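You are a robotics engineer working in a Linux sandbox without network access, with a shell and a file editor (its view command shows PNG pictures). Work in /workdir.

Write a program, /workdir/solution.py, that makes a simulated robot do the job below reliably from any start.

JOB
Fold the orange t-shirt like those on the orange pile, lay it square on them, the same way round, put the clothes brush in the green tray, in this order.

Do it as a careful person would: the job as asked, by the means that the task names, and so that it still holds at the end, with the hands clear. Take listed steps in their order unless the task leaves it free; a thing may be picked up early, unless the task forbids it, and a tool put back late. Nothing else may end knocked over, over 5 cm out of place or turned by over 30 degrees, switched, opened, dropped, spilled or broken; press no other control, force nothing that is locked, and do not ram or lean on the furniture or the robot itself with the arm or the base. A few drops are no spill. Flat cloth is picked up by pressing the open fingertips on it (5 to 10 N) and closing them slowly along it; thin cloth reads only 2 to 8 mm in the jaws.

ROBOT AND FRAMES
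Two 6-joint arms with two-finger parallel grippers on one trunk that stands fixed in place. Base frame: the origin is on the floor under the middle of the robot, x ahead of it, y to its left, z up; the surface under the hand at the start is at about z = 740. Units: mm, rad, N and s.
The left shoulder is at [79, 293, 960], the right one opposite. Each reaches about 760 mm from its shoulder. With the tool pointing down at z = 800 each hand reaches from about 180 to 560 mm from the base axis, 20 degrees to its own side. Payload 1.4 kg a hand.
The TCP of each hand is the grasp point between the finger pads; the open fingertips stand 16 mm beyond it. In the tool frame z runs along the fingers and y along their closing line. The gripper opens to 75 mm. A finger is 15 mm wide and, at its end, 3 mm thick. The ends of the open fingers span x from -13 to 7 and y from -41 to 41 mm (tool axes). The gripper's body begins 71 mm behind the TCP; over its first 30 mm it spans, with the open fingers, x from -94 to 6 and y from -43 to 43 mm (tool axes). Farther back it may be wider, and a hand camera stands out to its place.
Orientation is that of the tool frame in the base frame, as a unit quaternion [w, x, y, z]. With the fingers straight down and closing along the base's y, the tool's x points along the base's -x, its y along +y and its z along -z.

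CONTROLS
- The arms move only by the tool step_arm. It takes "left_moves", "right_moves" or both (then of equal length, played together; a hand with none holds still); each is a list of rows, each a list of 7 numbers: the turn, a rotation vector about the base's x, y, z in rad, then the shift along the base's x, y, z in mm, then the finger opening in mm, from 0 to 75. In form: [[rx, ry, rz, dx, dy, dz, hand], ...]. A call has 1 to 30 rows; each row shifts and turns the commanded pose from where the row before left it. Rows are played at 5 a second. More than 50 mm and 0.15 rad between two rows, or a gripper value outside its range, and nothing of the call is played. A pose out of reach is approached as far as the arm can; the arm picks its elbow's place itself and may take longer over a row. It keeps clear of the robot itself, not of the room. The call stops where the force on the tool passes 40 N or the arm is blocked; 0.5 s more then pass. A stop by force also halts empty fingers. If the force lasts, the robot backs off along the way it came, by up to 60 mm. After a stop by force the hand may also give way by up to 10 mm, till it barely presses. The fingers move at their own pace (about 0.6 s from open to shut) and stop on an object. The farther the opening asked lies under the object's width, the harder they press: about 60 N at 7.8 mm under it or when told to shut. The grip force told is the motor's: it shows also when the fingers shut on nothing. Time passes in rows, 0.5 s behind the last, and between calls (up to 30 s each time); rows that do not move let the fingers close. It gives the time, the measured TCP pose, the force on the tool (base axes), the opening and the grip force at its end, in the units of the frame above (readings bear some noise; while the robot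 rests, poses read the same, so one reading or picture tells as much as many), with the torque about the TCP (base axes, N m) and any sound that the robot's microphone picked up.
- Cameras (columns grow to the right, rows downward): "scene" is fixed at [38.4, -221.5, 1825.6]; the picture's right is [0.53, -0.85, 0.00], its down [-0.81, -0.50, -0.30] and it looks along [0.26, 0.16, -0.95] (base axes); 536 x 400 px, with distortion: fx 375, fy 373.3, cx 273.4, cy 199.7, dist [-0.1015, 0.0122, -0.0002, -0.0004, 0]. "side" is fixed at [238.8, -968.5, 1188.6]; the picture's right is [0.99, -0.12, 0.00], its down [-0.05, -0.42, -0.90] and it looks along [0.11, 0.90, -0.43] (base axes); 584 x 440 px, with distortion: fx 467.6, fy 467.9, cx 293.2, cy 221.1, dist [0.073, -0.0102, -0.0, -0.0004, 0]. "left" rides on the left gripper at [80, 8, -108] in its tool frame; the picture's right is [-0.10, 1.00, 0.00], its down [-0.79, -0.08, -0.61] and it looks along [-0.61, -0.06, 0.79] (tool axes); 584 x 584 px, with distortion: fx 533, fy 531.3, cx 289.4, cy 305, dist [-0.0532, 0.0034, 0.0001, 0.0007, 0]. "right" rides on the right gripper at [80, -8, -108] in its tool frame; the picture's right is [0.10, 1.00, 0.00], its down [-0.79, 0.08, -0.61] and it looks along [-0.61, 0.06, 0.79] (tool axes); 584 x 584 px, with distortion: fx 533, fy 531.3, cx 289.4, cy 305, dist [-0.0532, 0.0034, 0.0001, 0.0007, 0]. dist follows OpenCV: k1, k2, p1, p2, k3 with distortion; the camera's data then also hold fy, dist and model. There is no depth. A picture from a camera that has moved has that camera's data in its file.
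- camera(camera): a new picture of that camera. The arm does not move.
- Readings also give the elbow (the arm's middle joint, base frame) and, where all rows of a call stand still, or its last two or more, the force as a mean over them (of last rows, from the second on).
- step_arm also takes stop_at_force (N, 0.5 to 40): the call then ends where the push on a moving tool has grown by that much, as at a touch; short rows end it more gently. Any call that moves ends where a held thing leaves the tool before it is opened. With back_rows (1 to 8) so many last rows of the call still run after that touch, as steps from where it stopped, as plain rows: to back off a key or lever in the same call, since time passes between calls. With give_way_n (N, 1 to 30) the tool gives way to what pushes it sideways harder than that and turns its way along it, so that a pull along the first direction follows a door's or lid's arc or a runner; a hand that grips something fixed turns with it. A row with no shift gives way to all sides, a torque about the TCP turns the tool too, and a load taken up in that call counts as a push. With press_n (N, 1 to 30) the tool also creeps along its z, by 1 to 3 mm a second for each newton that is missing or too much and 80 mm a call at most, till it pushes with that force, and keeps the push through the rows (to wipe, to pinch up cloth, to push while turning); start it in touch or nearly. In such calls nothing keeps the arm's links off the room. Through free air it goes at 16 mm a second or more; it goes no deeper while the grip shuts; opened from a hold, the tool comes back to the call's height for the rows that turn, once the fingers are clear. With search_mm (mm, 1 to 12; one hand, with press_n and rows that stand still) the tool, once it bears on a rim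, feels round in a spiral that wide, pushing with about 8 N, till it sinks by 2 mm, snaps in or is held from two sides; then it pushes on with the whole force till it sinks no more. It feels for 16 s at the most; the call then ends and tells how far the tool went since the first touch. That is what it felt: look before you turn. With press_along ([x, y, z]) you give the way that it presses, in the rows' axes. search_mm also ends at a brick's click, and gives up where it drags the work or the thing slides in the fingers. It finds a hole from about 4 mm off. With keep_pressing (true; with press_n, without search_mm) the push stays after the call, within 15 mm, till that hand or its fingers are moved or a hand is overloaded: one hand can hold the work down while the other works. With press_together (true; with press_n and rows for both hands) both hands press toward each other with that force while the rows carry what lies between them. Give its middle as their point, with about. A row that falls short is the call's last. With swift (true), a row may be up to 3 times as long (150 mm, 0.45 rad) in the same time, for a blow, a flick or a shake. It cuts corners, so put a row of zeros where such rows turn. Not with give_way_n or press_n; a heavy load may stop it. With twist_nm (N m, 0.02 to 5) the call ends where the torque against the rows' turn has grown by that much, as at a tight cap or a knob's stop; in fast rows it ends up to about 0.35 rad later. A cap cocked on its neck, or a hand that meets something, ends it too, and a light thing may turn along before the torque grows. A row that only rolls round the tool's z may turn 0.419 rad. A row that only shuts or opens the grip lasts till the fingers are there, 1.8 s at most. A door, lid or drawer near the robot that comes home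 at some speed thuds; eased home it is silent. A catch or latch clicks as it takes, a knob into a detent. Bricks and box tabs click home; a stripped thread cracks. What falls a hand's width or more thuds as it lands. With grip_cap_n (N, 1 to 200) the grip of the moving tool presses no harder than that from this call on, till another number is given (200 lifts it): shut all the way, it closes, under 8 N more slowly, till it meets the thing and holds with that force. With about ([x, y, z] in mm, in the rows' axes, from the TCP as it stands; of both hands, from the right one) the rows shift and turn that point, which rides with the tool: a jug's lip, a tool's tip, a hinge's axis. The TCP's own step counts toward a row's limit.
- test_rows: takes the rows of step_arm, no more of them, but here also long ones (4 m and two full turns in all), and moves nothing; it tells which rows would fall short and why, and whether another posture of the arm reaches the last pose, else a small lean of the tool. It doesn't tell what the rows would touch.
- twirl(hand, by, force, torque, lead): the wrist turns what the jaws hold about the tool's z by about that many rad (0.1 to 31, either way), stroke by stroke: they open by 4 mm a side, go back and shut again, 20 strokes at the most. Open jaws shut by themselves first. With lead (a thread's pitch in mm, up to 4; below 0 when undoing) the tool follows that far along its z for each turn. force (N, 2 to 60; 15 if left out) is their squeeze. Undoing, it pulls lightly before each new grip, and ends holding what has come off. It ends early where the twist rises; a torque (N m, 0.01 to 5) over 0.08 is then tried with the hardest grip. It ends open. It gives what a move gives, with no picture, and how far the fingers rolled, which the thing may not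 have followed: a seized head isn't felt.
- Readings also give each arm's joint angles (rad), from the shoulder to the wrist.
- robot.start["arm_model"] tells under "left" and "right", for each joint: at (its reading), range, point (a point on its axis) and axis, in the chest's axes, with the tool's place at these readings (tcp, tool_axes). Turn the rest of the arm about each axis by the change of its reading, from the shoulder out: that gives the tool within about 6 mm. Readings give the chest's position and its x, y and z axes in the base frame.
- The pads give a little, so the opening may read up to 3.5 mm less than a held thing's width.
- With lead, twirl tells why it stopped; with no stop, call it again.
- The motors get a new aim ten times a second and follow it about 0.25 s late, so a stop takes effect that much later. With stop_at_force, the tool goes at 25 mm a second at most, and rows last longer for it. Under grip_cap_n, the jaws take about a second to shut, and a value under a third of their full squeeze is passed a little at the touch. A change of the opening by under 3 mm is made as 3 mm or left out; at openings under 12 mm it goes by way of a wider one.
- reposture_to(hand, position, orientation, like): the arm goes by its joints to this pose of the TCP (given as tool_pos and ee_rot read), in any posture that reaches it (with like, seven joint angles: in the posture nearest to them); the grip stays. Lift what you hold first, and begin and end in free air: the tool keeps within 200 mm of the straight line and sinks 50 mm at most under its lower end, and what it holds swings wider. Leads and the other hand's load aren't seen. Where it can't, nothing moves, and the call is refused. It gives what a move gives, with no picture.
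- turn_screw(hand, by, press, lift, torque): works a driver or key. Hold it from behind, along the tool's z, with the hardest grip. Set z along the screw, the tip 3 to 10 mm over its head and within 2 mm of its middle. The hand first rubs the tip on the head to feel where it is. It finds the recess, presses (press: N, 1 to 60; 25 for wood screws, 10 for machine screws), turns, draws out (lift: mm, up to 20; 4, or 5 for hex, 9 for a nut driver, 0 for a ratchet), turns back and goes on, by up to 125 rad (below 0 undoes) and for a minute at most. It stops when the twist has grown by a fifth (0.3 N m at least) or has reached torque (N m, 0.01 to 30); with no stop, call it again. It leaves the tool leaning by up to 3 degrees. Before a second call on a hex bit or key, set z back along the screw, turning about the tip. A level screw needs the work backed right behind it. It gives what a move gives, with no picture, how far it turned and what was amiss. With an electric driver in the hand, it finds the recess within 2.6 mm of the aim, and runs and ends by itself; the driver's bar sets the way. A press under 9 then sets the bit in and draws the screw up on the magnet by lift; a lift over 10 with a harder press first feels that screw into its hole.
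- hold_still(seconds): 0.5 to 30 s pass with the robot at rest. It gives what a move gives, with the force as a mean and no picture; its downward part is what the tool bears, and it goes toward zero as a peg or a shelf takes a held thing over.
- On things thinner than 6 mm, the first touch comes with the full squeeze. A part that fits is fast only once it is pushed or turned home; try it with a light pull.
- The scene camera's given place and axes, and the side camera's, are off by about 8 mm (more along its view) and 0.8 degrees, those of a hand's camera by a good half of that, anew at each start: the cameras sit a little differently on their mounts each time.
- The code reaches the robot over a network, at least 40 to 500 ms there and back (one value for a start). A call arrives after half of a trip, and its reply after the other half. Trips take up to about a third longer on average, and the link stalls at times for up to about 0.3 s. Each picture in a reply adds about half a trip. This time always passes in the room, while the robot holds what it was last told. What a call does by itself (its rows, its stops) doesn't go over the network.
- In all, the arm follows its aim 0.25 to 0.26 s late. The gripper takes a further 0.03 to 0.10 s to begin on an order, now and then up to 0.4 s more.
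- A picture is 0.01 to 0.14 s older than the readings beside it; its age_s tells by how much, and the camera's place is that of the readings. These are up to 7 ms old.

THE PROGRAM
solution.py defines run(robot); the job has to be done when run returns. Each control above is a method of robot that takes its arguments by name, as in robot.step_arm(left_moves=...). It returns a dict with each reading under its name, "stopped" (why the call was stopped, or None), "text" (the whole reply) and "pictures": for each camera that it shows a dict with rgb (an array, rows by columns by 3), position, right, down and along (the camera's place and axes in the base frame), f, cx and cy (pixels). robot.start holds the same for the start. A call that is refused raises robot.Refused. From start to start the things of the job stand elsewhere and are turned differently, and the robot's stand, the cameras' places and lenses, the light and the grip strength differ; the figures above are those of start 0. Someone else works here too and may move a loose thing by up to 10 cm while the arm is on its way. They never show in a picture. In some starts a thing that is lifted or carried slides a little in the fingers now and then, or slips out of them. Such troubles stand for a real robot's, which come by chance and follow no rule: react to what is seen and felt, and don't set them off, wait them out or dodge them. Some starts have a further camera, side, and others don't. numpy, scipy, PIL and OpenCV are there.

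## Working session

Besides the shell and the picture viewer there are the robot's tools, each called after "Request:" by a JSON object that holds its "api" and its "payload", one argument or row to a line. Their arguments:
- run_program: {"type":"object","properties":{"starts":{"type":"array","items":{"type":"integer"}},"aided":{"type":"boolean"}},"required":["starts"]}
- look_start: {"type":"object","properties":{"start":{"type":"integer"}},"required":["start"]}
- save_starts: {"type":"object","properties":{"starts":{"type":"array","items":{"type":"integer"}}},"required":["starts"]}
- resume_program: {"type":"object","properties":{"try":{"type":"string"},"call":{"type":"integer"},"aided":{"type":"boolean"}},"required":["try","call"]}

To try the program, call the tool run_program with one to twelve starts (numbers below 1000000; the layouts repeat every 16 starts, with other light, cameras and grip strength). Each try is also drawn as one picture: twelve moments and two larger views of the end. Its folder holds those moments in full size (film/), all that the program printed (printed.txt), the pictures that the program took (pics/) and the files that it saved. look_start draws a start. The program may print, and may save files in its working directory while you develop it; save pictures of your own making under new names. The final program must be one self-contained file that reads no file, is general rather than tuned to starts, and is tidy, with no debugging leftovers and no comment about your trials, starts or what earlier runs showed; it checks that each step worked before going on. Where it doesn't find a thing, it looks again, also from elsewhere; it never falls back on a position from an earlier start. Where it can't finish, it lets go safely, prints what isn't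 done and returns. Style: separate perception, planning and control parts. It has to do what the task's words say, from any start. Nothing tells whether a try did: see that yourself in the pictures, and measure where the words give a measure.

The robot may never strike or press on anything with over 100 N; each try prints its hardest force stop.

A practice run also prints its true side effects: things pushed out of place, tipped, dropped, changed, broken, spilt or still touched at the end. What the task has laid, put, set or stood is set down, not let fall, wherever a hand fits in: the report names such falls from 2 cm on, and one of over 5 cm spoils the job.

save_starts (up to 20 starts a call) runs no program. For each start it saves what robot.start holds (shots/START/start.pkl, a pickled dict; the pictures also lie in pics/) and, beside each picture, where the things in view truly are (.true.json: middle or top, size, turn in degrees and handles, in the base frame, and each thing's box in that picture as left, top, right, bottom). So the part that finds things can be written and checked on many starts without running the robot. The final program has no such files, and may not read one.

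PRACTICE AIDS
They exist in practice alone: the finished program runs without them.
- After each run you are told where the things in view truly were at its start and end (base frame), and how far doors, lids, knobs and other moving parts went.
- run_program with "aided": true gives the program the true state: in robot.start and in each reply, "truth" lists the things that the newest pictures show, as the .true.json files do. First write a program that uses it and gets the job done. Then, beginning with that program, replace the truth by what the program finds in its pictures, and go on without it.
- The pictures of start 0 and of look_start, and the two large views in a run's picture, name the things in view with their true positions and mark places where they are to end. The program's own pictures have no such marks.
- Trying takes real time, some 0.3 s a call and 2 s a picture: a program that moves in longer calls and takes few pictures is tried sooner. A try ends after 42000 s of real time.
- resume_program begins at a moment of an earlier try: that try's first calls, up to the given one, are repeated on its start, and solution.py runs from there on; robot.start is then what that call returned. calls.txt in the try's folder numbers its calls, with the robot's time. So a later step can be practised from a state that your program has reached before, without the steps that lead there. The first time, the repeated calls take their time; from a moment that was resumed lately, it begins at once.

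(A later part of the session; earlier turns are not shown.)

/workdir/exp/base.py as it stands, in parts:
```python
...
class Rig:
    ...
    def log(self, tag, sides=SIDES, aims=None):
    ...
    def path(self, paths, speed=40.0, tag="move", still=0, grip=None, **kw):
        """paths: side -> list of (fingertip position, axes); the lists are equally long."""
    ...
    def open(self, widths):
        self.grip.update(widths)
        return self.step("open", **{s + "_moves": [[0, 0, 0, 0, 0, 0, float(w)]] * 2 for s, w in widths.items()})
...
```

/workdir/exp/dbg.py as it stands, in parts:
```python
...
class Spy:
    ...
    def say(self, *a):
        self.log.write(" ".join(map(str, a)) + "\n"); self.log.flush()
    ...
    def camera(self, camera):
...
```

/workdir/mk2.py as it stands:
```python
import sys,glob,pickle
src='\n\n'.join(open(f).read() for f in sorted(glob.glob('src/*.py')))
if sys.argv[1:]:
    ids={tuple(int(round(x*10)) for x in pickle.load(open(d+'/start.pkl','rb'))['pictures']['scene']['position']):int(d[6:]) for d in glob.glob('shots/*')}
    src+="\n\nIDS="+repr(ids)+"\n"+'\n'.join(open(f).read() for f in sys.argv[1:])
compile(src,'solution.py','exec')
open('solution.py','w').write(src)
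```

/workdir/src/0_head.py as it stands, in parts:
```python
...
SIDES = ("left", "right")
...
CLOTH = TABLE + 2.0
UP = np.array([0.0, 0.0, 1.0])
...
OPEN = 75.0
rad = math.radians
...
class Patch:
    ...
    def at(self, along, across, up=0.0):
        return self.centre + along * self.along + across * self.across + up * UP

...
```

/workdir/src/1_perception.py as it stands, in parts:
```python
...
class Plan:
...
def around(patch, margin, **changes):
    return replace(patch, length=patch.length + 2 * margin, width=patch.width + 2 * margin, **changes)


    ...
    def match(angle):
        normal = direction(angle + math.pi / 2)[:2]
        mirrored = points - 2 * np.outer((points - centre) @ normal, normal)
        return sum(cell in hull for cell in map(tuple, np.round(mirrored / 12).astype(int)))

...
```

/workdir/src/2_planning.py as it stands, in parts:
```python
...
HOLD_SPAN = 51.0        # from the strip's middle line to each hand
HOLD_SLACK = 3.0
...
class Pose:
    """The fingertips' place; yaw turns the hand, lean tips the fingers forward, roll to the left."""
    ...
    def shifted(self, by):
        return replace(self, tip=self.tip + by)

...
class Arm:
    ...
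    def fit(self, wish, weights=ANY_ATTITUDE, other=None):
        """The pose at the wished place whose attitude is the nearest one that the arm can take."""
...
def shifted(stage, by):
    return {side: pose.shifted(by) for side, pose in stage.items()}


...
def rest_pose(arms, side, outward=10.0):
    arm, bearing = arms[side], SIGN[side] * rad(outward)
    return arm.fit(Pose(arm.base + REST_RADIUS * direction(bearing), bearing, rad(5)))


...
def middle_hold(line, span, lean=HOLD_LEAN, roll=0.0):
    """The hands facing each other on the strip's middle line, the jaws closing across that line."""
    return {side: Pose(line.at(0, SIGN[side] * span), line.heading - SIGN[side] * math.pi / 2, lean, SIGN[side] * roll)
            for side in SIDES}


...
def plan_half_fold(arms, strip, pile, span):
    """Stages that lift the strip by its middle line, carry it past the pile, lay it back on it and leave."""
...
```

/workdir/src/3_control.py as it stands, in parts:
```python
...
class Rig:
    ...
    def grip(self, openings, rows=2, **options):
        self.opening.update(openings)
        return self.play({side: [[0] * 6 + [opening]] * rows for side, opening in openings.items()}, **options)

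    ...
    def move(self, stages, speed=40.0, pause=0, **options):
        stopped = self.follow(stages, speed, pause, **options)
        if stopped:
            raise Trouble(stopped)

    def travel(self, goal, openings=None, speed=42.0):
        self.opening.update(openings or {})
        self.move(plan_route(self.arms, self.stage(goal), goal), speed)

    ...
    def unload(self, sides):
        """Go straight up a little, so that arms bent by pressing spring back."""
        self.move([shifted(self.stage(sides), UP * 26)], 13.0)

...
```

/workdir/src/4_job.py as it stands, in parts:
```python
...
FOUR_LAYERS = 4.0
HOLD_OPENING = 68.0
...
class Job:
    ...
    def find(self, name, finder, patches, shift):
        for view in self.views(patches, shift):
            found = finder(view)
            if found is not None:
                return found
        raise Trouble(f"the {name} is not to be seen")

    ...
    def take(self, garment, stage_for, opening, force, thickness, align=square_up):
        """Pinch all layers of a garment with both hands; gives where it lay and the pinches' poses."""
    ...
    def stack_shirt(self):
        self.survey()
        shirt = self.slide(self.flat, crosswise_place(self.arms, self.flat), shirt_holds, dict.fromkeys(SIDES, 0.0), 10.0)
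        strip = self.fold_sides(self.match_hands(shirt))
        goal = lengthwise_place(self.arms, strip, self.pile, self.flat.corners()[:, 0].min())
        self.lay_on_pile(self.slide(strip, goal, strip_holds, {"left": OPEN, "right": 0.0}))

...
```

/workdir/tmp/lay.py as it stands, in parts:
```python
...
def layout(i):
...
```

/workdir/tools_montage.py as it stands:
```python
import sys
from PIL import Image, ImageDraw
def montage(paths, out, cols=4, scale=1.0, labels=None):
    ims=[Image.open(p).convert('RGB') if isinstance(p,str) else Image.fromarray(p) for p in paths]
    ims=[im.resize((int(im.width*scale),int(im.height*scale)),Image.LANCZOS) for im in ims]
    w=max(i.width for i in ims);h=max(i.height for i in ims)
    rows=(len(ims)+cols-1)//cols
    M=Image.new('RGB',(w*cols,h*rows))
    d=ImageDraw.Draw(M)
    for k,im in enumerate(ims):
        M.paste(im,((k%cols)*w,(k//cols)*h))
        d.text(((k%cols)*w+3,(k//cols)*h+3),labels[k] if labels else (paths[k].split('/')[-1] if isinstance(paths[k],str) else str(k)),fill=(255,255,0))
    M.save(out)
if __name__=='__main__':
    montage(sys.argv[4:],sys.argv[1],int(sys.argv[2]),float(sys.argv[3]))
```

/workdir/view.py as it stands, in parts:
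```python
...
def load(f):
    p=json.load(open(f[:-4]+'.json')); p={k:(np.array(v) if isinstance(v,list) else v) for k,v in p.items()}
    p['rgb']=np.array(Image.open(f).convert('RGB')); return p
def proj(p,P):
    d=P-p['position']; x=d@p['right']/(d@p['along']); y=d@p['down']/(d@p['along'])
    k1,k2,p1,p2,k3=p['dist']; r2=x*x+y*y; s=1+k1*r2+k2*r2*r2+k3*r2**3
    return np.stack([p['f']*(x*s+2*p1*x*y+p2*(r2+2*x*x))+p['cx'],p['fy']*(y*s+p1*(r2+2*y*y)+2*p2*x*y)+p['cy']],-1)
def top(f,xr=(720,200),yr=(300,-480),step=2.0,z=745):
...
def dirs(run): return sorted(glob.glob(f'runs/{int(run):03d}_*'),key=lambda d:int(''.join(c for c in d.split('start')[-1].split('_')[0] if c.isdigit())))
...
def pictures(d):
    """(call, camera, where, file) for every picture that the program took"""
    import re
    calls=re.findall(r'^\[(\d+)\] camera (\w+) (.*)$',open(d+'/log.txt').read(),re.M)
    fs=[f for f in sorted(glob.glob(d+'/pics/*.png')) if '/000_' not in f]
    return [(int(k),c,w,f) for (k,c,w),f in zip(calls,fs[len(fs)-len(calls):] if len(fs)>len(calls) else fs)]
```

View /workdir/tmp/a.png

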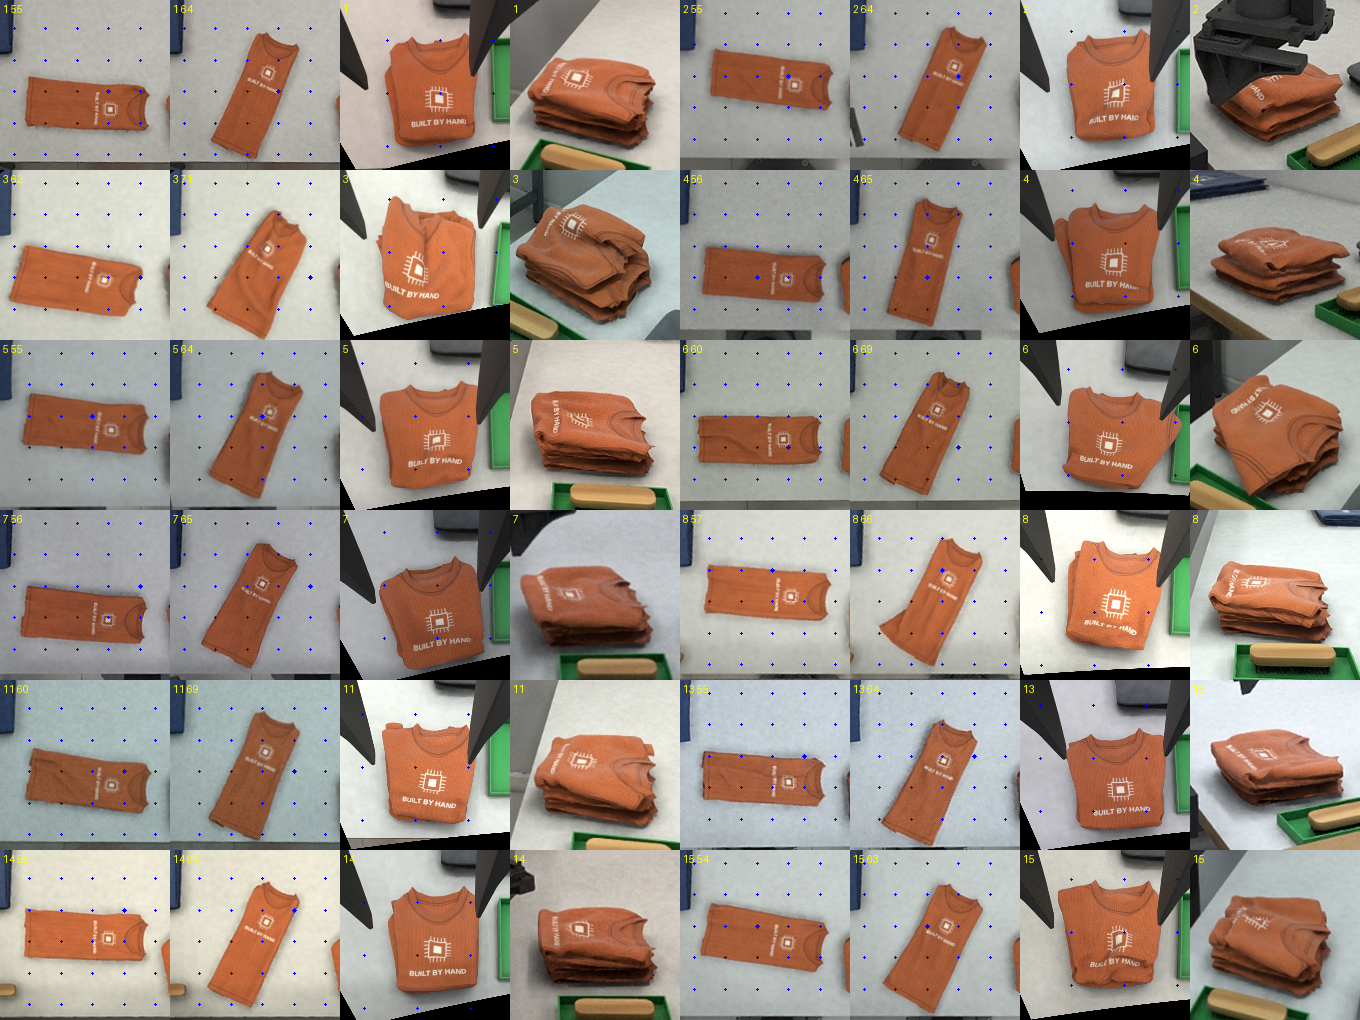

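```bash
cd /workdir && cat > tmp/hang.py <<'E'
import sys,os; sys.path.insert(0,'.'); sys.path.insert(0,'tmp')
import numpy as np,cv2
from view import *
from lay import layout
S=int(os.environ.get('S',230))
def crop(f,c,half,size):
    p=load(f); uv=proj(p,np.array(c,float)); d=(np.array(c)-p['position'])@p['along']; r=half*p['f']/d
    M=np.array([[size/2/r,0,size/2-uv[0]*size/2/r],[0,size/2/r,size/2-uv[1]*size/2/r]])
    return cv2.warpAffine(p['rgb'],M,(size,size),flags=cv2.INTER_CUBIC)
ims=[];lab=[]
for d in dirs(sys.argv[1]):
    n=int(d.split('start')[-1]); pc=np.array(layout(n%16)['folded orange t-shirt']['centre'])
    for k,c,w,f in pictures(d):
        if w.startswith('hang'):
            ims.append(crop(f,pc+[100,0,110],190,S)); lab.append(f'{n} {c} '+(str(load(f)['position'].round().astype(int)) if c=='scene' else ''))
montage(ims,'tmp/a.png',6,1,lab)
E
python3 tmp/hang.py 19
```

```text
(no output)
```

View /workdir/tmp/a.png

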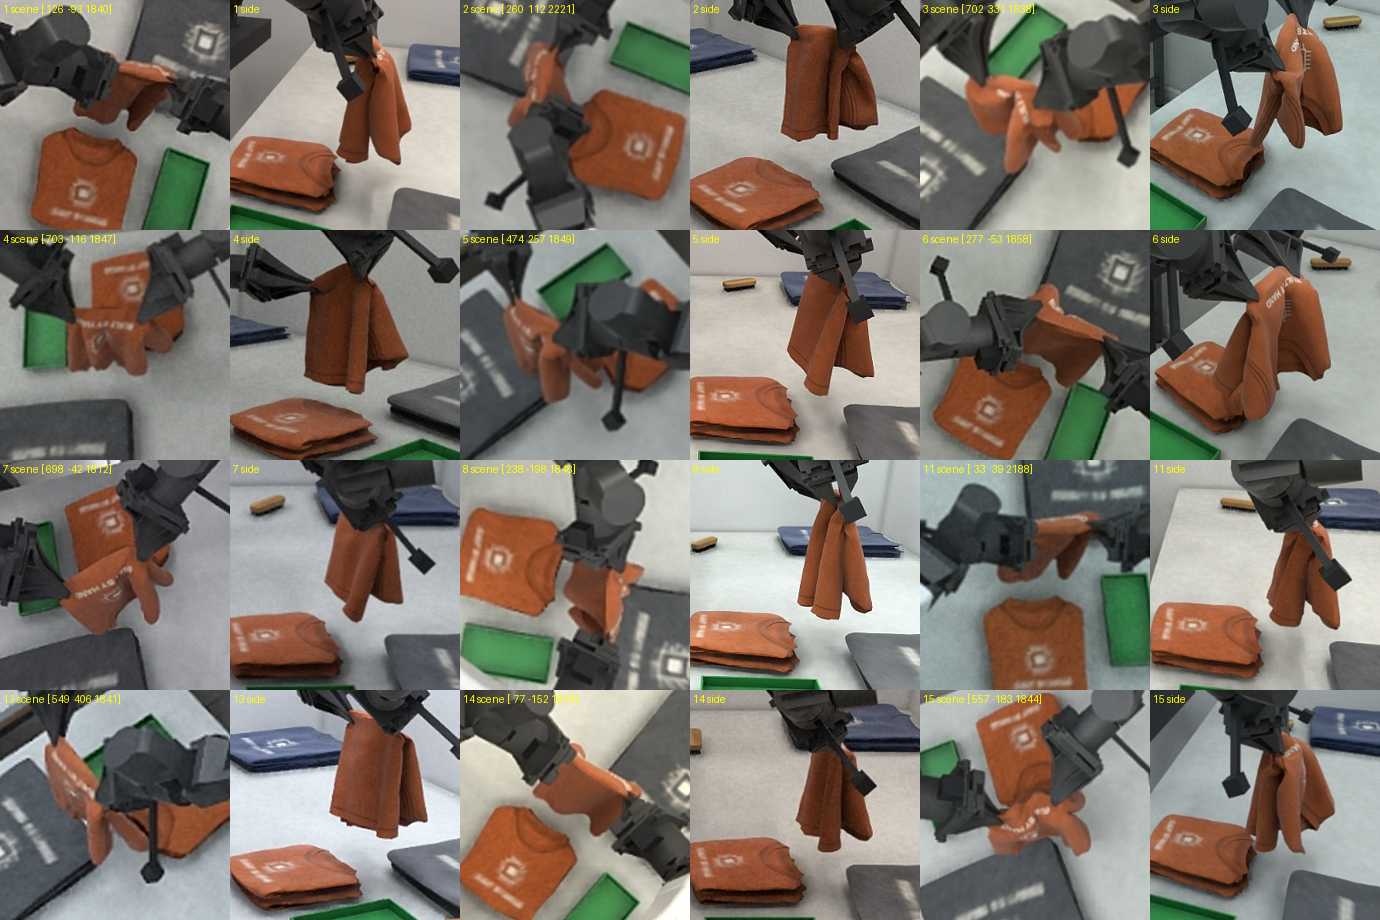

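```bash
cd /workdir && grep -n "pinch<\|unload<" runs/019_start3/log.txt | cut -c1-230; echo; grep -n "pinch<" runs/019_start{6,11}/log.txt | cut -c14-230; echo; grep -B3 -A6 "STOP" runs/019_start7/log.txt | grep -v "^{" | cut -c1-260; sed -n 1,200p exp/e9.py | grep -n "VAR\|variant\|slack\|more" | head -20
```

```text
57:[35] pinch<take<fold_under<fold_sides<stack_shirt t=77.7 cpu=0.1 | l1 [495 375 747] [-94   0   0] F=[0 0 1] w=44.9 | r1 [461  34 748] [86 10  0] F=[-7 -6  2] w=44.9
58:[36] pinch<take<fold_under<fold_sides<stack_shirt t=86.4 cpu=0.0 | l13 [492 378 736] [-95  -1  -2] F=[-3 -1 10] w=4.2 | r13 [470  34 745] [86 10 -2] F=[ 1  0 11] w=3.6
59:[37] unload<fold_under<fold_sides<stack_shirt t=87.9 cpu=0.3 | l2 [495 377 754] [-94   0  -1] F=[ 1  0 -1] w=4.0 | r2 [463  33 762] [86  9 -1] F=[-6 -5  0] w=3.6
74:[46] pinch<take<fold_under<fold_sides<stack_shirt t=109.8 cpu=0.1 | l1 [590 362 749] [-99  -3   1] F=[-9 -1  1] w=44.9 | r1 [531  26 751] [81 26  0] F=[-8 -5  6] w=44.5
75:[47] pinch<take<fold_under<fold_sides<stack_shirt t=116.7 cpu=0.0 | l13 [597 366 735] [-99  -5   2] F=[-2 -2 12] w=0.0 | r13 [526  29 750] [81 27  1] F=[ 2  2 11] w=2.9
76:[48] unload<take<fold_under<fold_sides<stack_shir t=117.8 cpu=0.0 | l2 [591 363 748] [-99  -3   0] F=[ 4  0 -2] w=0.0
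78:[50] pinch<take<fold_under<fold_sides<stack_shirt t=120.3 cpu=0.0 | l1 [592 363 749] [-99  -3   0] F=[-9 -1  2] w=52.5
79:[51] pinch<take<fold_under<fold_sides<stack_shirt t=129.6 cpu=0.0 | l15 [588 367 736] [-99  -4  -1] F=[ 0 -2 13] w=1.9
80:[52] unload<take<fold_under<fold_sides<stack_shir t=130.7 cpu=0.0 | l2 [590 365 749] [-99  -3   0] F=[ 1  0 -2] w=1.9
82:[54] pinch<take<fold_under<fold_sides<stack_shirt t=133.1 cpu=0.0 | l1 [591 364 750] [-99  -3   0] F=[-3  0  1] w=59.4
83:[55] pinch<take<fold_under<fold_sides<stack_shirt t=143.2 cpu=0.0 | l16 [589 368 735] [-99  -5  -1] F=[-1 -1 14] w=3.8
84:[56] unload<fold_under<fold_sides<stack_shirt t=144.6 cpu=0.0 | l2 [591 363 749] [-99  -3   0] F=[-4  0 -1] w=3.8 | r2 [529  27 765] [80 26  0] F=[ 9  6 -2] w=2.9
118:[75] hang<pinch<take<lay_on_pile<inspect<stack_sh t=190.8 cpu=0.1 | l1 [571 206 752] [-120   11    0] F=[-3  1  2] w=68.0 | r1 [516 113 759] [62 42  0] F=[-6 -5  7] w=67.6
119:[76] pinch<take<lay_on_pile<inspect<stack_shirt t=201.7 cpu=0.0 | l18 [569 210 739] [-120   11   -1] F=[ 2  0 12] w=5.0 | r18 [523 125 756] [63 45  0] F=[-7 -5 13] w=4.6
120:[77] hang<unload<lay_on_pile<inspect<stack_shirt t=202.7 cpu=0.0 | l2 [570 207 753] [-120   11    0] F=[ 3  0 -3] w=5.0 | r2 [516 115 761] [62 42  0] F=[ 5  4 -1] w=4.6

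t6/log.txt:59:[37] pinch<take<fold_under<fold_sides<stack_shirt t=83.5 cpu=0.1 | l1 [480 253 746] [-91   0   0] F=[1 0 2] w=45.0 | r1 [471 -96 747] [89  0  0] F=[ 0 -1  2] w=45.0
t6/log.txt:60:[38] pinch<take<fold_under<fold_sides<stack_shirt t=92.6 cpu=0.0 | l13 [477 257 738] [-91  -1  -1] F=[-3  0 12] w=4.1 | r13 [473 -97 739] [89 -1  0] F=[-5 -1 11] w=3.9
t6/log.txt:76:[48] pinch<take<fold_under<fold_sides<stack_shirt t=118.7 cpu=0.1 | l1 [567 251 748] [-91   0   0] F=[-9  2  1] w=44.8 | r1 [558 -97 748] [88 18 -1] F=[4 2 1] w=44.7
t6/log.txt:77:[49] pinch<take<fold_under<fold_sides<stack_shirt t=123.0 cpu=0.0 | l13 [564 254 738] [-91  -1  -1] F=[-6 -1 11] w=2.9 | r13 [556 -96 738] [88 18  0] F=[ 2  1 12] w=2.0
t6/log.txt:80:[52] pinch<take<fold_under<fold_sides<stack_shirt t=126.9 cpu=0.0 | r1 [557 -98 748] [88 18  0] F=[-9 -3  1] w=51.7
t6/log.txt:81:[53] pinch<take<fold_under<fold_sides<stack_shirt t=131.8 cpu=0.0 | r15 [552 -98 738] [88 18  1] F=[-7 -2 12] w=3.5
t6/log.txt:116:[73] hang<pinch<take<lay_on_pile<inspect<stack_sh t=180.0 cpu=0.1 | l1 [556 131 753] [-115   14    2] F=[3 0 0] w=68.0 | r1 [509  27 753] [65 38  0] F=[0 1 2] w=68.1
t6/log.txt:117:[74] pinch<take<lay_on_pile<inspect<stack_shirt t=191.0 cpu=0.0 | l18 [552 132 742] [-114   14    0] F=[-1  0 12] w=6.3 | r18 [523  43 735] [66 43 -2] F=[-4 -2 12] w=4.7
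t11/log.txt:59:[37] pinch<take<fold_under<fold_sides<stack_shirt t=85.3 cpu=0.0 | l1 [435 290 747] [-94   0   0] F=[0 1 2] w=44.8 | r1 [408 -39 747] [86  0  0] F=[1 1 0] w=45.1
t11/log.txt:60:[38] pinch<take<fold_under<fold_sides<stack_shirt t=94.9 cpu=0.0 | l13 [442 293 740] [-95  -1   1] F=[-2 -2 11] w=4.4 | r13 [410 -41 742] [86 -1  0] F=[ 1  2 12] w=4.4
t11/log.txt:76:[48] pinch<take<fold_under<fold_sides<stack_shirt t=121.5 cpu=0.1 | l1 [524 281 747] [-96   0   0] F=[3 0 1] w=45.1 | r1 [491 -48 746] [84  2  0] F=[-7 -5  2] w=45.1
t11/log.txt:77:[49] pinch<take<fold_under<fold_sides<stack_shirt t=130.3 cpu=0.0 | l13 [530 285 741] [-96  -1   2] F=[ 1 -3 11] w=2.2 | r13 [485 -50 742] [84  1  1] F=[ 1  2 11] w=3.7
t11/log.txt:80:[52] pinch<take<fold_under<fold_sides<stack_shirt t=134.1 cpu=0.0 | l1 [525 282 750] [-96   0   0] F=[-3  0  1] w=51.4
t11/log.txt:81:[53] pinch<take<fold_under<fold_sides<stack_shirt t=138.9 cpu=0.0 | l15 [533 283 740] [-96  -1   2] F=[-1 -1 11] w=5.2
t11/log.txt:116:[73] hang<pinch<take<lay_on_pile<inspect<stack_sh t=189.0 cpu=0.0 | l1 [506 171 752] [-112   34    0] F=[5 1 4] w=68.1 | r1 [466  83 753] [68 34  0] F=[-3 -3  1] w=68.1
t11/log.txt:117:[74] pinch<take<lay_on_pile<inspect<stack_shirt t=203.6 cpu=0.0 | l18 [510 165 748] [-112   36    2] F=[-3  1 11] w=8.9 | r18 [474  97 744] [68 38 -1] F=[-3 -3 14] w=6.3

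[84] camera left hand_view<take_brush<carry_brush<stow_brush
   brush [413.0, 521.0, 755.0] 136.0 0
[85] take_brush<carry_brush<stow_brush t=218.7 cpu=0.0 | l1 [412 509 787] [45  0  0] F=[-1  0  2] w=74.4
[86] take_brush<carry_brush<stow_brush t=220.6 cpu=0.0 STOP=stopped in row 5 (left hand): the force on the tool changed by as much as was asked; the c | l5 [412 506 772] [45  0  0] F=[-2  0  1] w=74.4
[87] grip<take_brush<carry_brush<stow_brush t=221.6 cpu=0.0 | l2 [412 506 772] [45  0  0] F=[-4 -2  1] w=74.4
[88] rise<take_brush<carry_brush<stow_brush t=222.7 cpu=0.0 | l3 [413 507 839] [45  0  0] F=[-1  0 -2] w=74.4
[89] travel<find_brush<stow_brush t=225.9 cpu=0.0 | l13 [263 337 960] [10  5  0] F=[2 1 1] w=74.4 | r13 [ 261 -335  960] [-10   5   0] F=[2 1 1] w=74.8
[90] camera scene find_brush<stow_brush
   brush [428.0, 455.0, 755.0] 134.0 0
8:    V = [dict(h=dict(lab=True)), dict(h=dict(b=60, lab=True)), dict(h=dict(b=40, lean=41, lab=True)), dict(h=dict(more=22)),
9:         dict(h=dict(toe=20, lean=37)), dict(h=dict(toe=20, lean=37, more=18, opening=68, press=12)), dict(taper=10), dict(h=dict(af=182, opening=65, b=42, lean=40)),
10:         dict(h=dict(start=108, sink=5, roll=45)), dict(h=dict(start=175, sink=45, roll=45, more=15))][k]
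```

```bash
cd /workdir
cat > exp/v5.py <<'E'
def vary(sid, spy):
    V = {"base": {}, "taut": {"HOLD_SLACK": -8.0}, "nolean": {"HANG_LEAN": rad(0), "HOLD_SLACK": -1.0}, "tilt": {"ACROSS_SAG": 28.0}, "noroll": {"LAY_ROLL": rad(12)}}
    order = [["base", "taut", "tilt", "nolean", "base"], ["taut", "base", "noroll", "tilt", "taut"], ["nolean", "taut", "base", "noroll", "nolean"]][sid % 3]
    keep = {k: globals()[k] for v in V.values() for k in v}
    def lay_on_pile(self, strip):
        self.pile = self.find("pile", partial(find_pile, guess=self.pile), [around(strip, 40), self.pile], self.pile_shift)
        strip, _ = self.take(strip, lambda it: middle_hold(replace(it, z=CLOTH + 5), HOLD_SPAN), HOLD_OPENING, 10, FOUR_LAYERS)
        self.rig.unload(SIDES)
        spy.say("CYCLE pinched"); spy.camera("scene")
        for i, name in enumerate(order):
            globals().update(keep); globals().update(V[name])
            lift, carry, lay, leave = plan_half_fold(self.arms, strip, self.pile, HOLD_SPAN - HOLD_SLACK)
            if i == 0:
                self.rig.move(lift, 25.0)
                self.rig.move(carry, 22.0, 3)
            else:
                self.rig.move([shifted(s, UP * 25) for s in lay[::-1]] + carry[-1:], 25.0, 3)
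            spy.say("CYCLE hang", name); spy.camera("scene")
            self.rig.move(lay, 14.0)
            spy.say("CYCLE laid", name); spy.camera("scene")
            if "side" in spy.start["pictures"]: spy.camera("side")
        self.rig.grip(dict.fromkeys(SIDES, 30.0))
        self.rig.move(leave, 20.0)
        p = self.pile
        self.rig.travel({"left": rest_pose(self.arms, "left"), "right": self.arms["right"].fit(Pose(p.at(-85, -8, 215), p.heading, rad(-15)))}, {"right": OPEN})
        spy.say("CYCLE end", name); spy.camera("scene"); spy.camera("right")
    Job.lay_on_pile = lay_on_pile

def main(spy):
    Job(spy).stack_shirt()
E
python3 mk2.py exp/dbg.py exp/v5.py
```

```text
(no output)
```

Request:
{"api": "run_program", "payload": {
  "starts": [0,1,2,5,7,9,10,11,12],
  "aided": true
}}

```text
start 0: the program ran to its end; ended at 276 s after 104 calls; force stops 0; side effects: none; picture: runs/020_start0/film.png
truly, at the start (base frame, mm): orange shop t-shirt middle [462.0, 35.0, 742.0], its own corners (two of the hem, then the upper outer ends) [[672.0, -109.0, 742.0], [662.0, 192.0, 743.0], [353.0, 261.0, 743.0], [369.0, -199.0, 743.0]], the middle of its top edge [282.0, 29.0, 742.0], 100% lying open; clothes brush middle [363.0, 385.0, 755.0], turned -51.0 degrees; green tray top [405.0, -495.0, 744.0], turned -90.0 degrees; folded orange t-shirt middle [377.0, -326.0, 770.0], turned -76.0 degrees; folded orange t-shirt middle [384.0, -327.0, 750.0], turned -78.0 degrees
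truly, at the end (base frame, mm): orange shop t-shirt middle [365.0, -348.0, 792.0], its own corners (two of the hem, then the upper outer ends) [[444.0, -280.0, 789.0], [469.0, -376.0, 790.0], [438.0, -338.0, 787.0], [424.0, -350.0, 792.0]], the middle of its top edge [454.0, -348.0, 789.0], 27% lying open; clothes brush middle [363.0, 385.0, 755.0], turned -51.0 degrees; green tray top [405.0, -495.0, 744.0], turned -90.0 degrees; folded orange t-shirt middle [377.0, -326.0, 770.0], turned -76.0 degrees; folded orange t-shirt middle [384.0, -327.0, 750.0], turned -78.0 degrees; green tray middle [405.0, -495.0, 750.0], turned -90.0 degrees

start 1: the program ran to its end; ended at 236 s after 103 calls; force stops 0; side effects: none; picture: runs/020_start1/film.png
truly, at the start (base frame, mm): orange shop t-shirt middle [512.0, 85.0, 742.0], its own corners (two of the hem, then the upper outer ends) [[722.0, -59.0, 742.0], [712.0, 242.0, 743.0], [403.0, 311.0, 743.0], [419.0, -149.0, 743.0]], the middle of its top edge [332.0, 79.0, 742.0], 100% lying open; clothes brush middle [454.0, 418.0, 755.0], turned 132.0 degrees; green tray top [455.0, -445.0, 744.0], turned -90.0 degrees; folded orange t-shirt middle [416.0, -271.0, 770.0], turned -83.0 degrees; folded orange t-shirt middle [424.0, -273.0, 750.0], turned -86.0 degrees; green tray middle [455.0, -445.0, 750.0], turned -90.0 degrees
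truly, at the end (base frame, mm): orange shop t-shirt middle [411.0, -276.0, 792.0], its own corners (two of the hem, then the upper outer ends) [[499.0, -161.0, 788.0], [511.0, -313.0, 790.0], [446.0, -279.0, 787.0], [475.0, -296.0, 795.0]], the middle of its top edge [498.0, -282.0, 788.0], 29% lying open; clothes brush middle [454.0, 418.0, 755.0], turned 132.0 degrees; green tray top [455.0, -445.0, 744.0], turned -90.0 degrees; folded orange t-shirt middle [416.0, -271.0, 770.0], turned -83.0 degrees; folded orange t-shirt middle [424.0, -273.0, 750.0], turned -86.0 degrees; green tray middle [455.0, -445.0, 750.0], turned -90.0 degrees

start 2: the program ran to its end; ended at 266 s after 104 calls; force stops 0; side effects: none; picture: runs/020_start2/film.png
truly, at the start (base frame, mm): orange shop t-shirt middle [462.0, 85.0, 742.0], its own corners (two of the hem, then the upper outer ends) [[672.0, -59.0, 742.0], [662.0, 242.0, 743.0], [353.0, 311.0, 743.0], [369.0, -149.0, 743.0]], the middle of its top edge [282.0, 79.0, 742.0], 100% lying open; clothes brush middle [437.0, 406.0, 755.0], turned -51.0 degrees; green tray top [405.0, -445.0, 744.0], turned -90.0 degrees; folded orange t-shirt middle [399.0, -264.0, 770.0], turned -84.0 degrees; folded orange t-shirt middle [406.0, -268.0, 750.0], turned -87.0 degrees
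truly, at the end (base frame, mm): orange shop t-shirt middle [390.0, -266.0, 792.0], its own corners (two of the hem, then the upper outer ends) [[486.0, -190.0, 791.0], [491.0, -321.0, 788.0], [442.0, -242.0, 786.0], [457.0, -266.0, 786.0]], the middle of its top edge [474.0, -272.0, 788.0], 29% lying open; clothes brush middle [437.0, 406.0, 755.0], turned -51.0 degrees; green tray top [405.0, -445.0, 744.0], turned -90.0 degrees; folded orange t-shirt middle [399.0, -265.0, 770.0], turned -84.0 degrees; folded orange t-shirt middle [406.0, -268.0, 750.0], turned -87.0 degrees; green tray middle [405.0, -445.0, 750.0], turned -90.0 degrees

start 5: the program ran to its end; ended at 232 s after 103 calls; force stops 0; side effects: none; picture: runs/020_start5/film.png
truly, at the start (base frame, mm): orange shop t-shirt middle [462.0, 35.0, 742.0], its own corners (two of the hem, then the upper outer ends) [[672.0, -109.0, 742.0], [662.0, 192.0, 743.0], [353.0, 261.0, 743.0], [369.0, -199.0, 743.0]], the middle of its top edge [282.0, 29.0, 742.0], 100% lying open; clothes brush middle [415.0, 429.0, 755.0], turned -62.0 degrees; green tray top [405.0, -495.0, 744.0], turned -90.0 degrees; folded orange t-shirt middle [384.0, -318.0, 770.0], turned -87.0 degrees; folded orange t-shirt middle [391.0, -324.0, 750.0], turned -90.0 degrees; green tray middle [405.0, -495.0, 750.0], turned -90.0 degrees
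truly, at the end (base frame, mm): orange shop t-shirt middle [373.0, -321.0, 792.0], its own corners (two of the hem, then the upper outer ends) [[456.0, -240.0, 790.0], [473.0, -409.0, 784.0], [436.0, -306.0, 786.0], [435.0, -303.0, 789.0]], the middle of its top edge [462.0, -332.0, 786.0], 30% lying open; clothes brush middle [415.0, 429.0, 755.0], turned -62.0 degrees; green tray top [405.0, -495.0, 744.0], turned -90.0 degrees; folded orange t-shirt middle [384.0, -318.0, 770.0], turned -87.0 degrees; folded orange t-shirt middle [391.0, -324.0, 750.0], turned -90.0 degrees; green tray middle [405.0, -495.0, 750.0], turned -90.0 degrees

start 7: the program ran to its end; ended at 258 s after 108 calls; force stops 0; side effects: none; picture: runs/020_start7/film.png
truly, at the start (base frame, mm): orange shop t-shirt middle [462.0, 185.0, 742.0], its own corners (two of the hem, then the upper outer ends) [[672.0, 41.0, 742.0], [662.0, 342.0, 743.0], [353.0, 411.0, 743.0], [369.0, -49.0, 743.0]], the middle of its top edge [282.0, 179.0, 742.0], 100% lying open; clothes brush middle [413.0, 521.0, 755.0], turned 136.0 degrees; green tray top [405.0, -345.0, 744.0], turned -90.0 degrees; folded orange t-shirt middle [382.0, -177.0, 770.0], turned -83.0 degrees; folded orange t-shirt middle [389.0, -180.0, 750.0], turned -85.0 degrees; green tray middle [405.0, -345.0, 750.0], turned -90.0 degrees
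truly, at the end (base frame, mm): orange shop t-shirt middle [358.0, -193.0, 795.0], its own corners (two of the hem, then the upper outer ends) [[428.0, -142.0, 790.0], [467.0, -264.0, 789.0], [383.0, -171.0, 788.0], [421.0, -199.0, 797.0]], the middle of its top edge [449.0, -169.0, 782.0], 29% lying open; clothes brush middle [413.0, 521.0, 755.0], turned 136.0 degrees; green tray top [405.0, -345.0, 744.0], turned -90.0 degrees; folded orange t-shirt middle [382.0, -177.0, 770.0], turned -83.0 degrees; folded orange t-shirt middle [389.0, -180.0, 750.0], turned -85.0 degrees; green tray middle [405.0, -345.0, 750.0], turned -90.0 degrees

start 9: the program ran to its end; ended at 269 s after 103 calls; force stops 0; side effects: none; picture: runs/020_start9/film.png
truly, at the start (base frame, mm): orange shop t-shirt middle [562.0, 135.0, 742.0], its own corners (two of the hem, then the upper outer ends) [[772.0, -9.0, 742.0], [762.0, 292.0, 743.0], [453.0, 361.0, 743.0], [469.0, -99.0, 743.0]], the middle of its top edge [382.0, 129.0, 742.0], 100% lying open; clothes brush middle [456.0, 459.0, 755.0], turned 80.0 degrees; green tray top [505.0, -395.0, 744.0], turned -90.0 degrees; folded orange t-shirt middle [454.0, -214.0, 770.0], turned -87.0 degrees; folded orange t-shirt middle [461.0, -221.0, 750.0], turned -89.0 degrees; green tray middle [505.0, -395.0, 750.0], turned -90.0 degrees
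truly, at the end (base frame, mm): orange shop t-shirt middle [436.0, -217.0, 796.0], its own corners (two of the hem, then the upper outer ends) [[521.0, -165.0, 784.0], [544.0, -245.0, 788.0], [482.0, -201.0, 794.0], [499.0, -216.0, 793.0]], the middle of its top edge [526.0, -214.0, 786.0], 26% lying open; clothes brush middle [456.0, 459.0, 755.0], turned 80.0 degrees; green tray top [505.0, -395.0, 744.0], turned -90.0 degrees; folded orange t-shirt middle [453.0, -215.0, 770.0], turned -87.0 degrees; folded orange t-shirt middle [461.0, -221.0, 750.0], turned -89.0 degrees; green tray middle [505.0, -395.0, 750.0], turned -90.0 degrees

start 10: the program ran to its end; ended at 253 s after 103 calls; force stops 0; side effects: none; picture: runs/020_start10/film.png
truly, at the start (base frame, mm): orange shop t-shirt middle [512.0, 35.0, 742.0], its own corners (two of the hem, then the upper outer ends) [[722.0, -109.0, 742.0], [712.0, 192.0, 743.0], [403.0, 261.0, 743.0], [419.0, -199.0, 743.0]], the middle of its top edge [332.0, 29.0, 742.0], 100% lying open; clothes brush middle [400.0, 377.0, 755.0], turned 156.0 degrees; green tray top [455.0, -495.0, 744.0], turned -90.0 degrees; folded orange t-shirt middle [433.0, -318.0, 770.0], turned -94.0 degrees; folded orange t-shirt middle [438.0, -325.0, 750.0], turned -97.0 degrees; green tray middle [455.0, -495.0, 750.0], turned -90.0 degrees
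truly, at the end (base frame, mm): orange shop t-shirt middle [418.0, -318.0, 794.0], its own corners (two of the hem, then the upper outer ends) [[505.0, -293.0, 786.0], [517.0, -382.0, 791.0], [458.0, -296.0, 787.0], [468.0, -349.0, 792.0]], the middle of its top edge [512.0, -331.0, 787.0], 27% lying open; clothes brush middle [400.0, 377.0, 755.0], turned 156.0 degrees; green tray top [455.0, -495.0, 744.0], turned -90.0 degrees; folded orange t-shirt middle [433.0, -318.0, 770.0], turned -94.0 degrees; folded orange t-shirt middle [438.0, -325.0, 750.0], turned -97.0 degrees; green tray middle [455.0, -495.0, 750.0], turned -90.0 degrees

start 11: the program ran to its end; ended at 283 s after 110 calls; force stops 0; side effects: none; picture: runs/020_start11/film.png
truly, at the start (base frame, mm): orange shop t-shirt middle [512.0, 135.0, 742.0], its own corners (two of the hem, then the upper outer ends) [[722.0, -9.0, 742.0], [712.0, 292.0, 743.0], [403.0, 361.0, 743.0], [419.0, -99.0, 743.0]], the middle of its top edge [332.0, 129.0, 742.0], 100% lying open; clothes brush middle [484.0, 485.0, 755.0], turned 75.0 degrees; green tray top [455.0, -395.0, 744.0], turned -90.0 degrees; folded orange t-shirt middle [404.0, -218.0, 770.0], turned -89.0 degrees; folded orange t-shirt middle [411.0, -224.0, 750.0], turned -92.0 degrees
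truly, at the end (base frame, mm): orange shop t-shirt middle [391.0, -235.0, 795.0], its own corners (two of the hem, then the upper outer ends) [[491.0, -179.0, 783.0], [485.0, -326.0, 772.0], [464.0, -241.0, 794.0], [440.0, -251.0, 802.0]], the middle of its top edge [480.0, -217.0, 789.0], 29% lying open; clothes brush middle [484.0, 485.0, 755.0], turned 75.0 degrees; green tray top [455.0, -395.0, 744.0], turned -90.0 degrees; folded orange t-shirt middle [404.0, -218.0, 770.0], turned -89.0 degrees; folded orange t-shirt middle [411.0, -224.0, 750.0], turned -92.0 degrees; green tray middle [455.0, -395.0, 750.0], turned -90.0 degrees

start 12: the program ran to its end; ended at 233 s after 103 calls; force stops 0; side effects: none; picture: runs/020_start12/film.png
truly, at the start (base frame, mm): orange shop t-shirt middle [512.0, 35.0, 742.0], its own corners (two of the hem, then the upper outer ends) [[722.0, -109.0, 742.0], [712.0, 192.0, 743.0], [403.0, 261.0, 743.0], [419.0, -199.0, 743.0]], the middle of its top edge [332.0, 29.0, 742.0], 100% lying open; clothes brush middle [461.0, 353.0, 755.0], turned -67.0 degrees; green tray top [455.0, -495.0, 744.0], turned -90.0 degrees; folded orange t-shirt middle [438.0, -321.0, 770.0], turned -89.0 degrees; folded orange t-shirt middle [445.0, -327.0, 750.0], turned -91.0 degrees; green tray middle [455.0, -495.0, 750.0], turned -90.0 degrees
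truly, at the end (base frame, mm): orange shop t-shirt middle [432.0, -329.0, 793.0], its own corners (two of the hem, then the upper outer ends) [[543.0, -278.0, 786.0], [522.0, -370.0, 793.0], [476.0, -291.0, 790.0], [494.0, -352.0, 798.0]], the middle of its top edge [521.0, -351.0, 794.0], 27% lying open; clothes brush middle [461.0, 353.0, 755.0], turned -67.0 degrees; green tray top [455.0, -495.0, 744.0], turned -90.0 degrees; folded orange t-shirt middle [438.0, -321.0, 770.0], turned -89.0 degrees; folded orange t-shirt middle [445.0, -327.0, 750.0], turned -91.0 degrees; green tray middle [455.0, -495.0, 750.0], turned -90.0 degrees
```

```bash
cd /workdir && cat > tmp/cyc.py <<'E'
import sys,re,ast,os; sys.path.insert(0,'.'); sys.path.insert(0,'tmp')
import numpy as np,cv2
from view import *
from lay import layout
S=int(os.environ.get('S',150))
def I(a): return ','.join(f'{x:.0f}' for x in np.ravel(a))
ims=[];lab=[]
for d in dirs(sys.argv[1]):
    n=int(d.split('start')[-1]); pl=layout(n%16)['folded orange t-shirt']; pc=np.array(pl['centre'][:2]); th=np.radians(pl['yaw']+90); F=np.array([[np.cos(th),np.sin(th)],[-np.sin(th),np.cos(th)]])
    L=open(d+'/log.txt').read().split('\n'); P={k:f for k,c,w,f in pictures(d)}
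    print('==',n,re.findall(r'w=([\d.]+)',[l for l in L if re.match(r'\[\d+\] pinch',l)][-1]))
    for i,l in enumerate(L):
        if l.startswith('CYCLE') and 'pinched' not in l and L[i+2].startswith('{'):
            t=ast.literal_eval(L[i+2]); k=int(re.match(r'\[(\d+)',L[i+1])[1])
            tips=np.array([list(map(float,x.split())) for x in re.findall(r'\| [lr]\d+ \[([-\d ]+)\]',next(x for x in L[i::-1] if ' t=' in x))])
            c=(np.array(t['own_corners']+[t['neck']])[:,:2]-pc)@F.T
            if 'hang' in l: h=f"hang neck {c[4,1]:.0f} hem {I(c[:2,1])}"
            else:
                cs=(np.array(t['corners'])[:,:2]-pc)@F.T; cs=cs[np.argsort(np.arctan2(cs[:,1],cs[:,0]))]
                print(f'  {l[6:]:12s} {h if "laid" in l else "":26s} neck {I(c[4])} hem {I(c[:2])} cuff {I(c[2:4,1])} corners {" ".join(I(x) for x in cs)} top {t["top_z"]:.0f} o{t["lies_open"]}')
                ims.append(top(P[k],(pc[0]+170,pc[0]-170),(pc[1]+170,pc[1]-170),340/S,z=795)[:S,:S]); lab.append(f'{n} {l[6:]}')
    f=[f for k,c,w,f in pictures(d) if c=='right'][-1]
    ims.append(top(f,(pc[0]+170,pc[0]-170),(pc[1]+170,pc[1]-170),340/S,z=795)[:S,:S]); lab.append('')
montage(ims,'tmp/a.png',7,1,lab)
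E
python3 tmp/cyc.py 20
```

```text
== 0 ['6.2', '6.9']
  laid base    hang neck -20 hem 32,-21   neck 73,-27 hem 72,38,74,-39 cuff 19,-56 corners -84,-82 56,-110 63,75 -89,62 top 822 o0.24
  laid taut    hang neck -26 hem 33,-30   neck 65,-39 hem 70,27,70,-55 cuff -2,-53 corners -90,-89 61,-100 61,68 -89,68 top 824 o0.24
  laid tilt    hang neck -20 hem 34,-27   neck 70,-26 hem 63,29,75,-46 cuff -5,-39 corners -86,-81 61,-99 51,80 -93,58 top 846 o0.25
  laid nolean  hang neck -35 hem 35,-55   neck 72,-29 hem 73,38,80,-58 cuff -21,-33 corners -80,-87 71,-99 63,81 -90,63 top 826 o0.26
  laid base    hang neck -27 hem 33,-44   neck 70,-39 hem 76,28,77,-71 cuff -26,-34 corners -84,-82 66,-103 63,80 -89,62 top 822 o0.26
  end base                                neck 69,-40 hem 76,28,77,-71 cuff -26,-35 corners -101,-81 66,-103 63,80 -99,64 top 818 o0.27
== 1 ['5.0', '7.0']
  laid taut    hang neck -10 hem 89,-27   neck 80,-24 hem 90,102,87,-47 cuff -8,-58 corners -88,-80 75,-98 90,102 -68,76 top 821 o0.28
  laid base    hang neck -34 hem 93,-46   neck 82,-22 hem 94,116,91,-45 cuff -4,-40 corners -88,-69 78,-94 94,116 -68,71 top 823 o0.28
  laid noroll  hang neck -22 hem 91,-42   neck 83,-19 hem 90,114,89,-48 cuff -6,-36 corners -75,-73 82,-90 96,108 -69,69 top 825 o0.27
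  laid tilt    hang neck -7 hem 101,-38   neck 78,-15 hem 93,99,89,-47 cuff -5,-28 corners -88,-67 73,-100 93,99 -71,70 top 831 o0.27
  laid taut    hang neck -14 hem 96,-44   neck 78,-22 hem 96,99,89,-53 cuff -11,-32 corners -87,-76 80,-96 96,99 -75,73 top 822 o0.28
  end taut                                neck 80,-21 hem 96,99,89,-53 cuff -12,-32 corners -103,-69 83,-94 96,99 -76,75 top 815 o0.29
== 2 ['6.4', '6.6']
  laid nolean  hang neck -8 hem 62,-62    neck 76,-13 hem 90,85,84,-69 cuff 33,-24 corners -84,-65 68,-108 87,95 -72,77 top 822 o0.26
  laid taut    hang neck -10 hem 51,-54   neck 72,-12 hem 94,65,86,-64 cuff 28,-19 corners -85,-74 73,-100 88,91 -81,73 top 821 o0.26
  laid base    hang neck -16 hem 42,-49   neck 72,-15 hem 93,59,84,-58 cuff 25,-16 corners -90,-56 71,-95 87,90 -83,65 top 824 o0.25
  laid noroll  hang neck -15 hem 33,-46   neck 74,-5 hem 86,63,85,-51 cuff 22,-13 corners -80,-63 76,-77 79,95 -76,75 top 827 o0.24
  laid nolean  hang neck -15 hem 58,-58   neck 73,-16 hem 93,65,86,-66 cuff 17,-8 corners -91,-59 72,-102 87,96 -73,76 top 819 o0.27
  end nolean                              neck 74,-16 hem 94,65,86,-66 cuff 17,-8 corners -105,-63 72,-102 87,96 -96,71 top 815 o0.29
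== 5 ['4.7', '6.6']
  laid nolean  hang neck 11 hem 73,-59    neck 78,-19 hem 75,64,84,-84 cuff 29,-10 corners -83,-74 72,-110 63,95 -87,69 top 827 o0.27
  laid taut    hang neck -6 hem 57,-60    neck 74,-13 hem 74,59,83,-86 cuff 20,-5 corners -85,-80 74,-108 55,101 -98,64 top 833 o0.27
  laid base    hang neck -5 hem 57,-62    neck 71,-9 hem 71,55,81,-81 cuff 17,4 corners -85,-71 74,-104 55,96 -96,53 top 835 o0.26
  laid noroll  hang neck 2 hem 54,-55     neck 76,-8 hem 68,58,81,-83 cuff 14,11 corners -81,-72 72,-102 46,106 -85,63 top 837 o0.25
  laid nolean  hang neck -6 hem 70,-80    neck 77,-18 hem 76,74,84,-96 cuff 9,12 corners -83,-73 80,-106 71,91 -85,69 top 833 o0.28
  end nolean                              neck 77,-18 hem 76,74,84,-96 cuff 9,12 corners -100,-72 80,-106 62,101 -103,67 top 821 o0.3
== 7 ['5.2', '6.2']
  laid taut    hang neck 6 hem 36,-53     neck 65,-1 hem 59,45,75,-61 cuff -3,-46 corners -94,-96 73,-78 50,88 -96,71 top 844 o0.26
  laid base    hang neck -2 hem 28,-75    neck 68,6 hem 58,36,81,-72 cuff 8,-28 corners -91,-94 72,-92 43,96 -98,67 top 838 o0.26
  laid noroll  hang neck 6 hem 25,-68     neck 67,-0 hem 52,33,77,-77 cuff 10,-30 corners -85,-93 69,-97 46,93 -94,63 top 843 o0.25
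  laid tilt    hang neck 20 hem 30,-65    neck 55,15 hem 41,39,71,-79 cuff 19,-17 corners -96,-89 67,-89 25,104 -102,64 top 860 o0.25
  laid taut    hang neck 2 hem 20,-82     neck 64,0 hem 49,28,74,-97 cuff 7,-28 corners -94,-96 69,-106 41,98 -99,70 top 842 o0.27
  end taut                                neck 67,-0 hem 50,29,74,-97 cuff 6,-27 corners -104,-98 69,-106 41,98 -121,57 top 821 o0.29
== 9 ['5.2', '6.2']
  laid base    hang neck -26 hem 40,-25   neck 73,-21 hem 68,47,78,-45 cuff 23,-32 corners -88,-78 74,-84 58,81 -85,66 top 832 o0.24
  laid taut    hang neck -30 hem 30,-31   neck 71,-16 hem 64,52,80,-38 cuff 20,-33 corners -92,-84 73,-82 56,87 -88,71 top 832 o0.25
  laid tilt    hang neck -18 hem 34,-24   neck 70,-3 hem 50,53,83,-23 cuff 24,-21 corners -88,-78 76,-75 44,100 -89,65 top 851 o0.25
  laid nolean  hang neck -26 hem 40,-47   neck 75,-12 hem 72,60,91,-47 cuff 8,-17 corners -90,-78 81,-79 47,101 -88,69 top 832 o0.26
  laid base    hang neck -25 hem 23,-33   neck 72,-5 hem 69,45,87,-36 cuff 12,-4 corners -89,-77 78,-76 42,97 -86,65 top 835 o0.24
  end base                                neck 72,-4 hem 69,45,88,-36 cuff 12,-4 corners -97,-76 78,-76 43,97 -100,63 top 827 o0.26
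== 10 ['6.5', '6.8']
  laid taut    hang neck 1 hem 30,-37     neck 77,-14 hem 71,34,83,-58 cuff 13,-24 corners -91,-78 70,-94 67,85 -81,75 top 824 o0.25
  laid base    hang neck -23 hem 18,-61   neck 80,-7 hem 63,24,85,-51 cuff 20,-21 corners -91,-66 73,-90 65,88 -81,67 top 827 o0.24
  laid noroll  hang neck -3 hem 19,-46    neck 77,-1 hem 58,23,81,-48 cuff 23,-17 corners -81,-72 77,-78 62,83 -80,67 top 834 o0.23
  laid tilt    hang neck 18 hem 28,-39    neck 76,0 hem 61,39,88,-49 cuff 30,-22 corners -91,-65 79,-77 49,102 -82,65 top 850 o0.24
  laid taut    hang neck -6 hem 22,-56    neck 79,-7 hem 70,30,88,-58 cuff 24,-29 corners -90,-74 78,-87 61,89 -81,76 top 826 o0.25
  end taut                                neck 80,-7 hem 70,30,88,-58 cuff 24,-28 corners -103,-71 78,-87 61,89 -103,64 top 823 o0.27
== 11 ['5.5']
  laid nolean  hang neck 0 hem 28,-85     neck 73,1 hem 81,30,69,-115 cuff -3,-45 corners -89,-76 69,-115 77,75 -89,62 top 826 o0.25
  laid taut    hang neck -5 hem 18,-97    neck 75,7 hem 82,23,75,-117 cuff -1,-43 corners -90,-80 75,-117 86,66 -91,69 top 822 o0.26
  laid base    hang neck -5 hem 14,-96    neck 78,8 hem 85,19,81,-103 cuff -2,-39 corners -90,-71 81,-103 91,62 -88,65 top 825 o0.25
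  laid noroll  hang neck -4 hem 10,-90    neck 77,6 hem 81,26,81,-92 cuff -3,-33 corners -81,-74 81,-92 84,69 -70,75 top 829 o0.24
  laid nolean  hang neck -11 hem 29,-98   neck 75,-0 hem 87,37,79,-109 cuff -24,-33 corners -89,-77 79,-109 82,79 -92,63 top 826 o0.27
  end nolean                              neck 76,-0 hem 88,37,79,-109 cuff -24,-34 corners -100,-72 79,-109 82,79 -99,69 top 824 o0.29
== 12 ['7.4', '6.7']
  laid base    hang neck -27 hem 14,-33   neck 81,-34 hem 100,26,80,-46 cuff 33,-71 corners -93,-67 62,-106 97,64 -73,70 top 822 o0.24
  laid taut    hang neck -24 hem 27,-38   neck 78,-29 hem 99,31,80,-49 cuff 39,-60 corners -94,-72 63,-102 93,69 -75,76 top 820 o0.25
  laid tilt    hang neck -15 hem 35,-35   neck 82,-24 hem 97,39,81,-44 cuff 41,-46 corners -92,-69 67,-98 87,78 -79,72 top 829 o0.25
  laid nolean  hang neck -33 hem 28,-51   neck 81,-27 hem 105,51,84,-52 cuff 35,-30 corners -95,-68 57,-109 96,82 -76,74 top 819 o0.27
  laid base    hang neck -27 hem 29,-39   neck 81,-31 hem 105,40,83,-50 cuff 29,-32 corners -93,-68 64,-104 99,74 -75,71 top 821 o0.25
  end base                                neck 82,-31 hem 106,41,83,-50 cuff 29,-32 corners -108,-68 64,-103 99,74 -82,70 top 818 o0.27
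```

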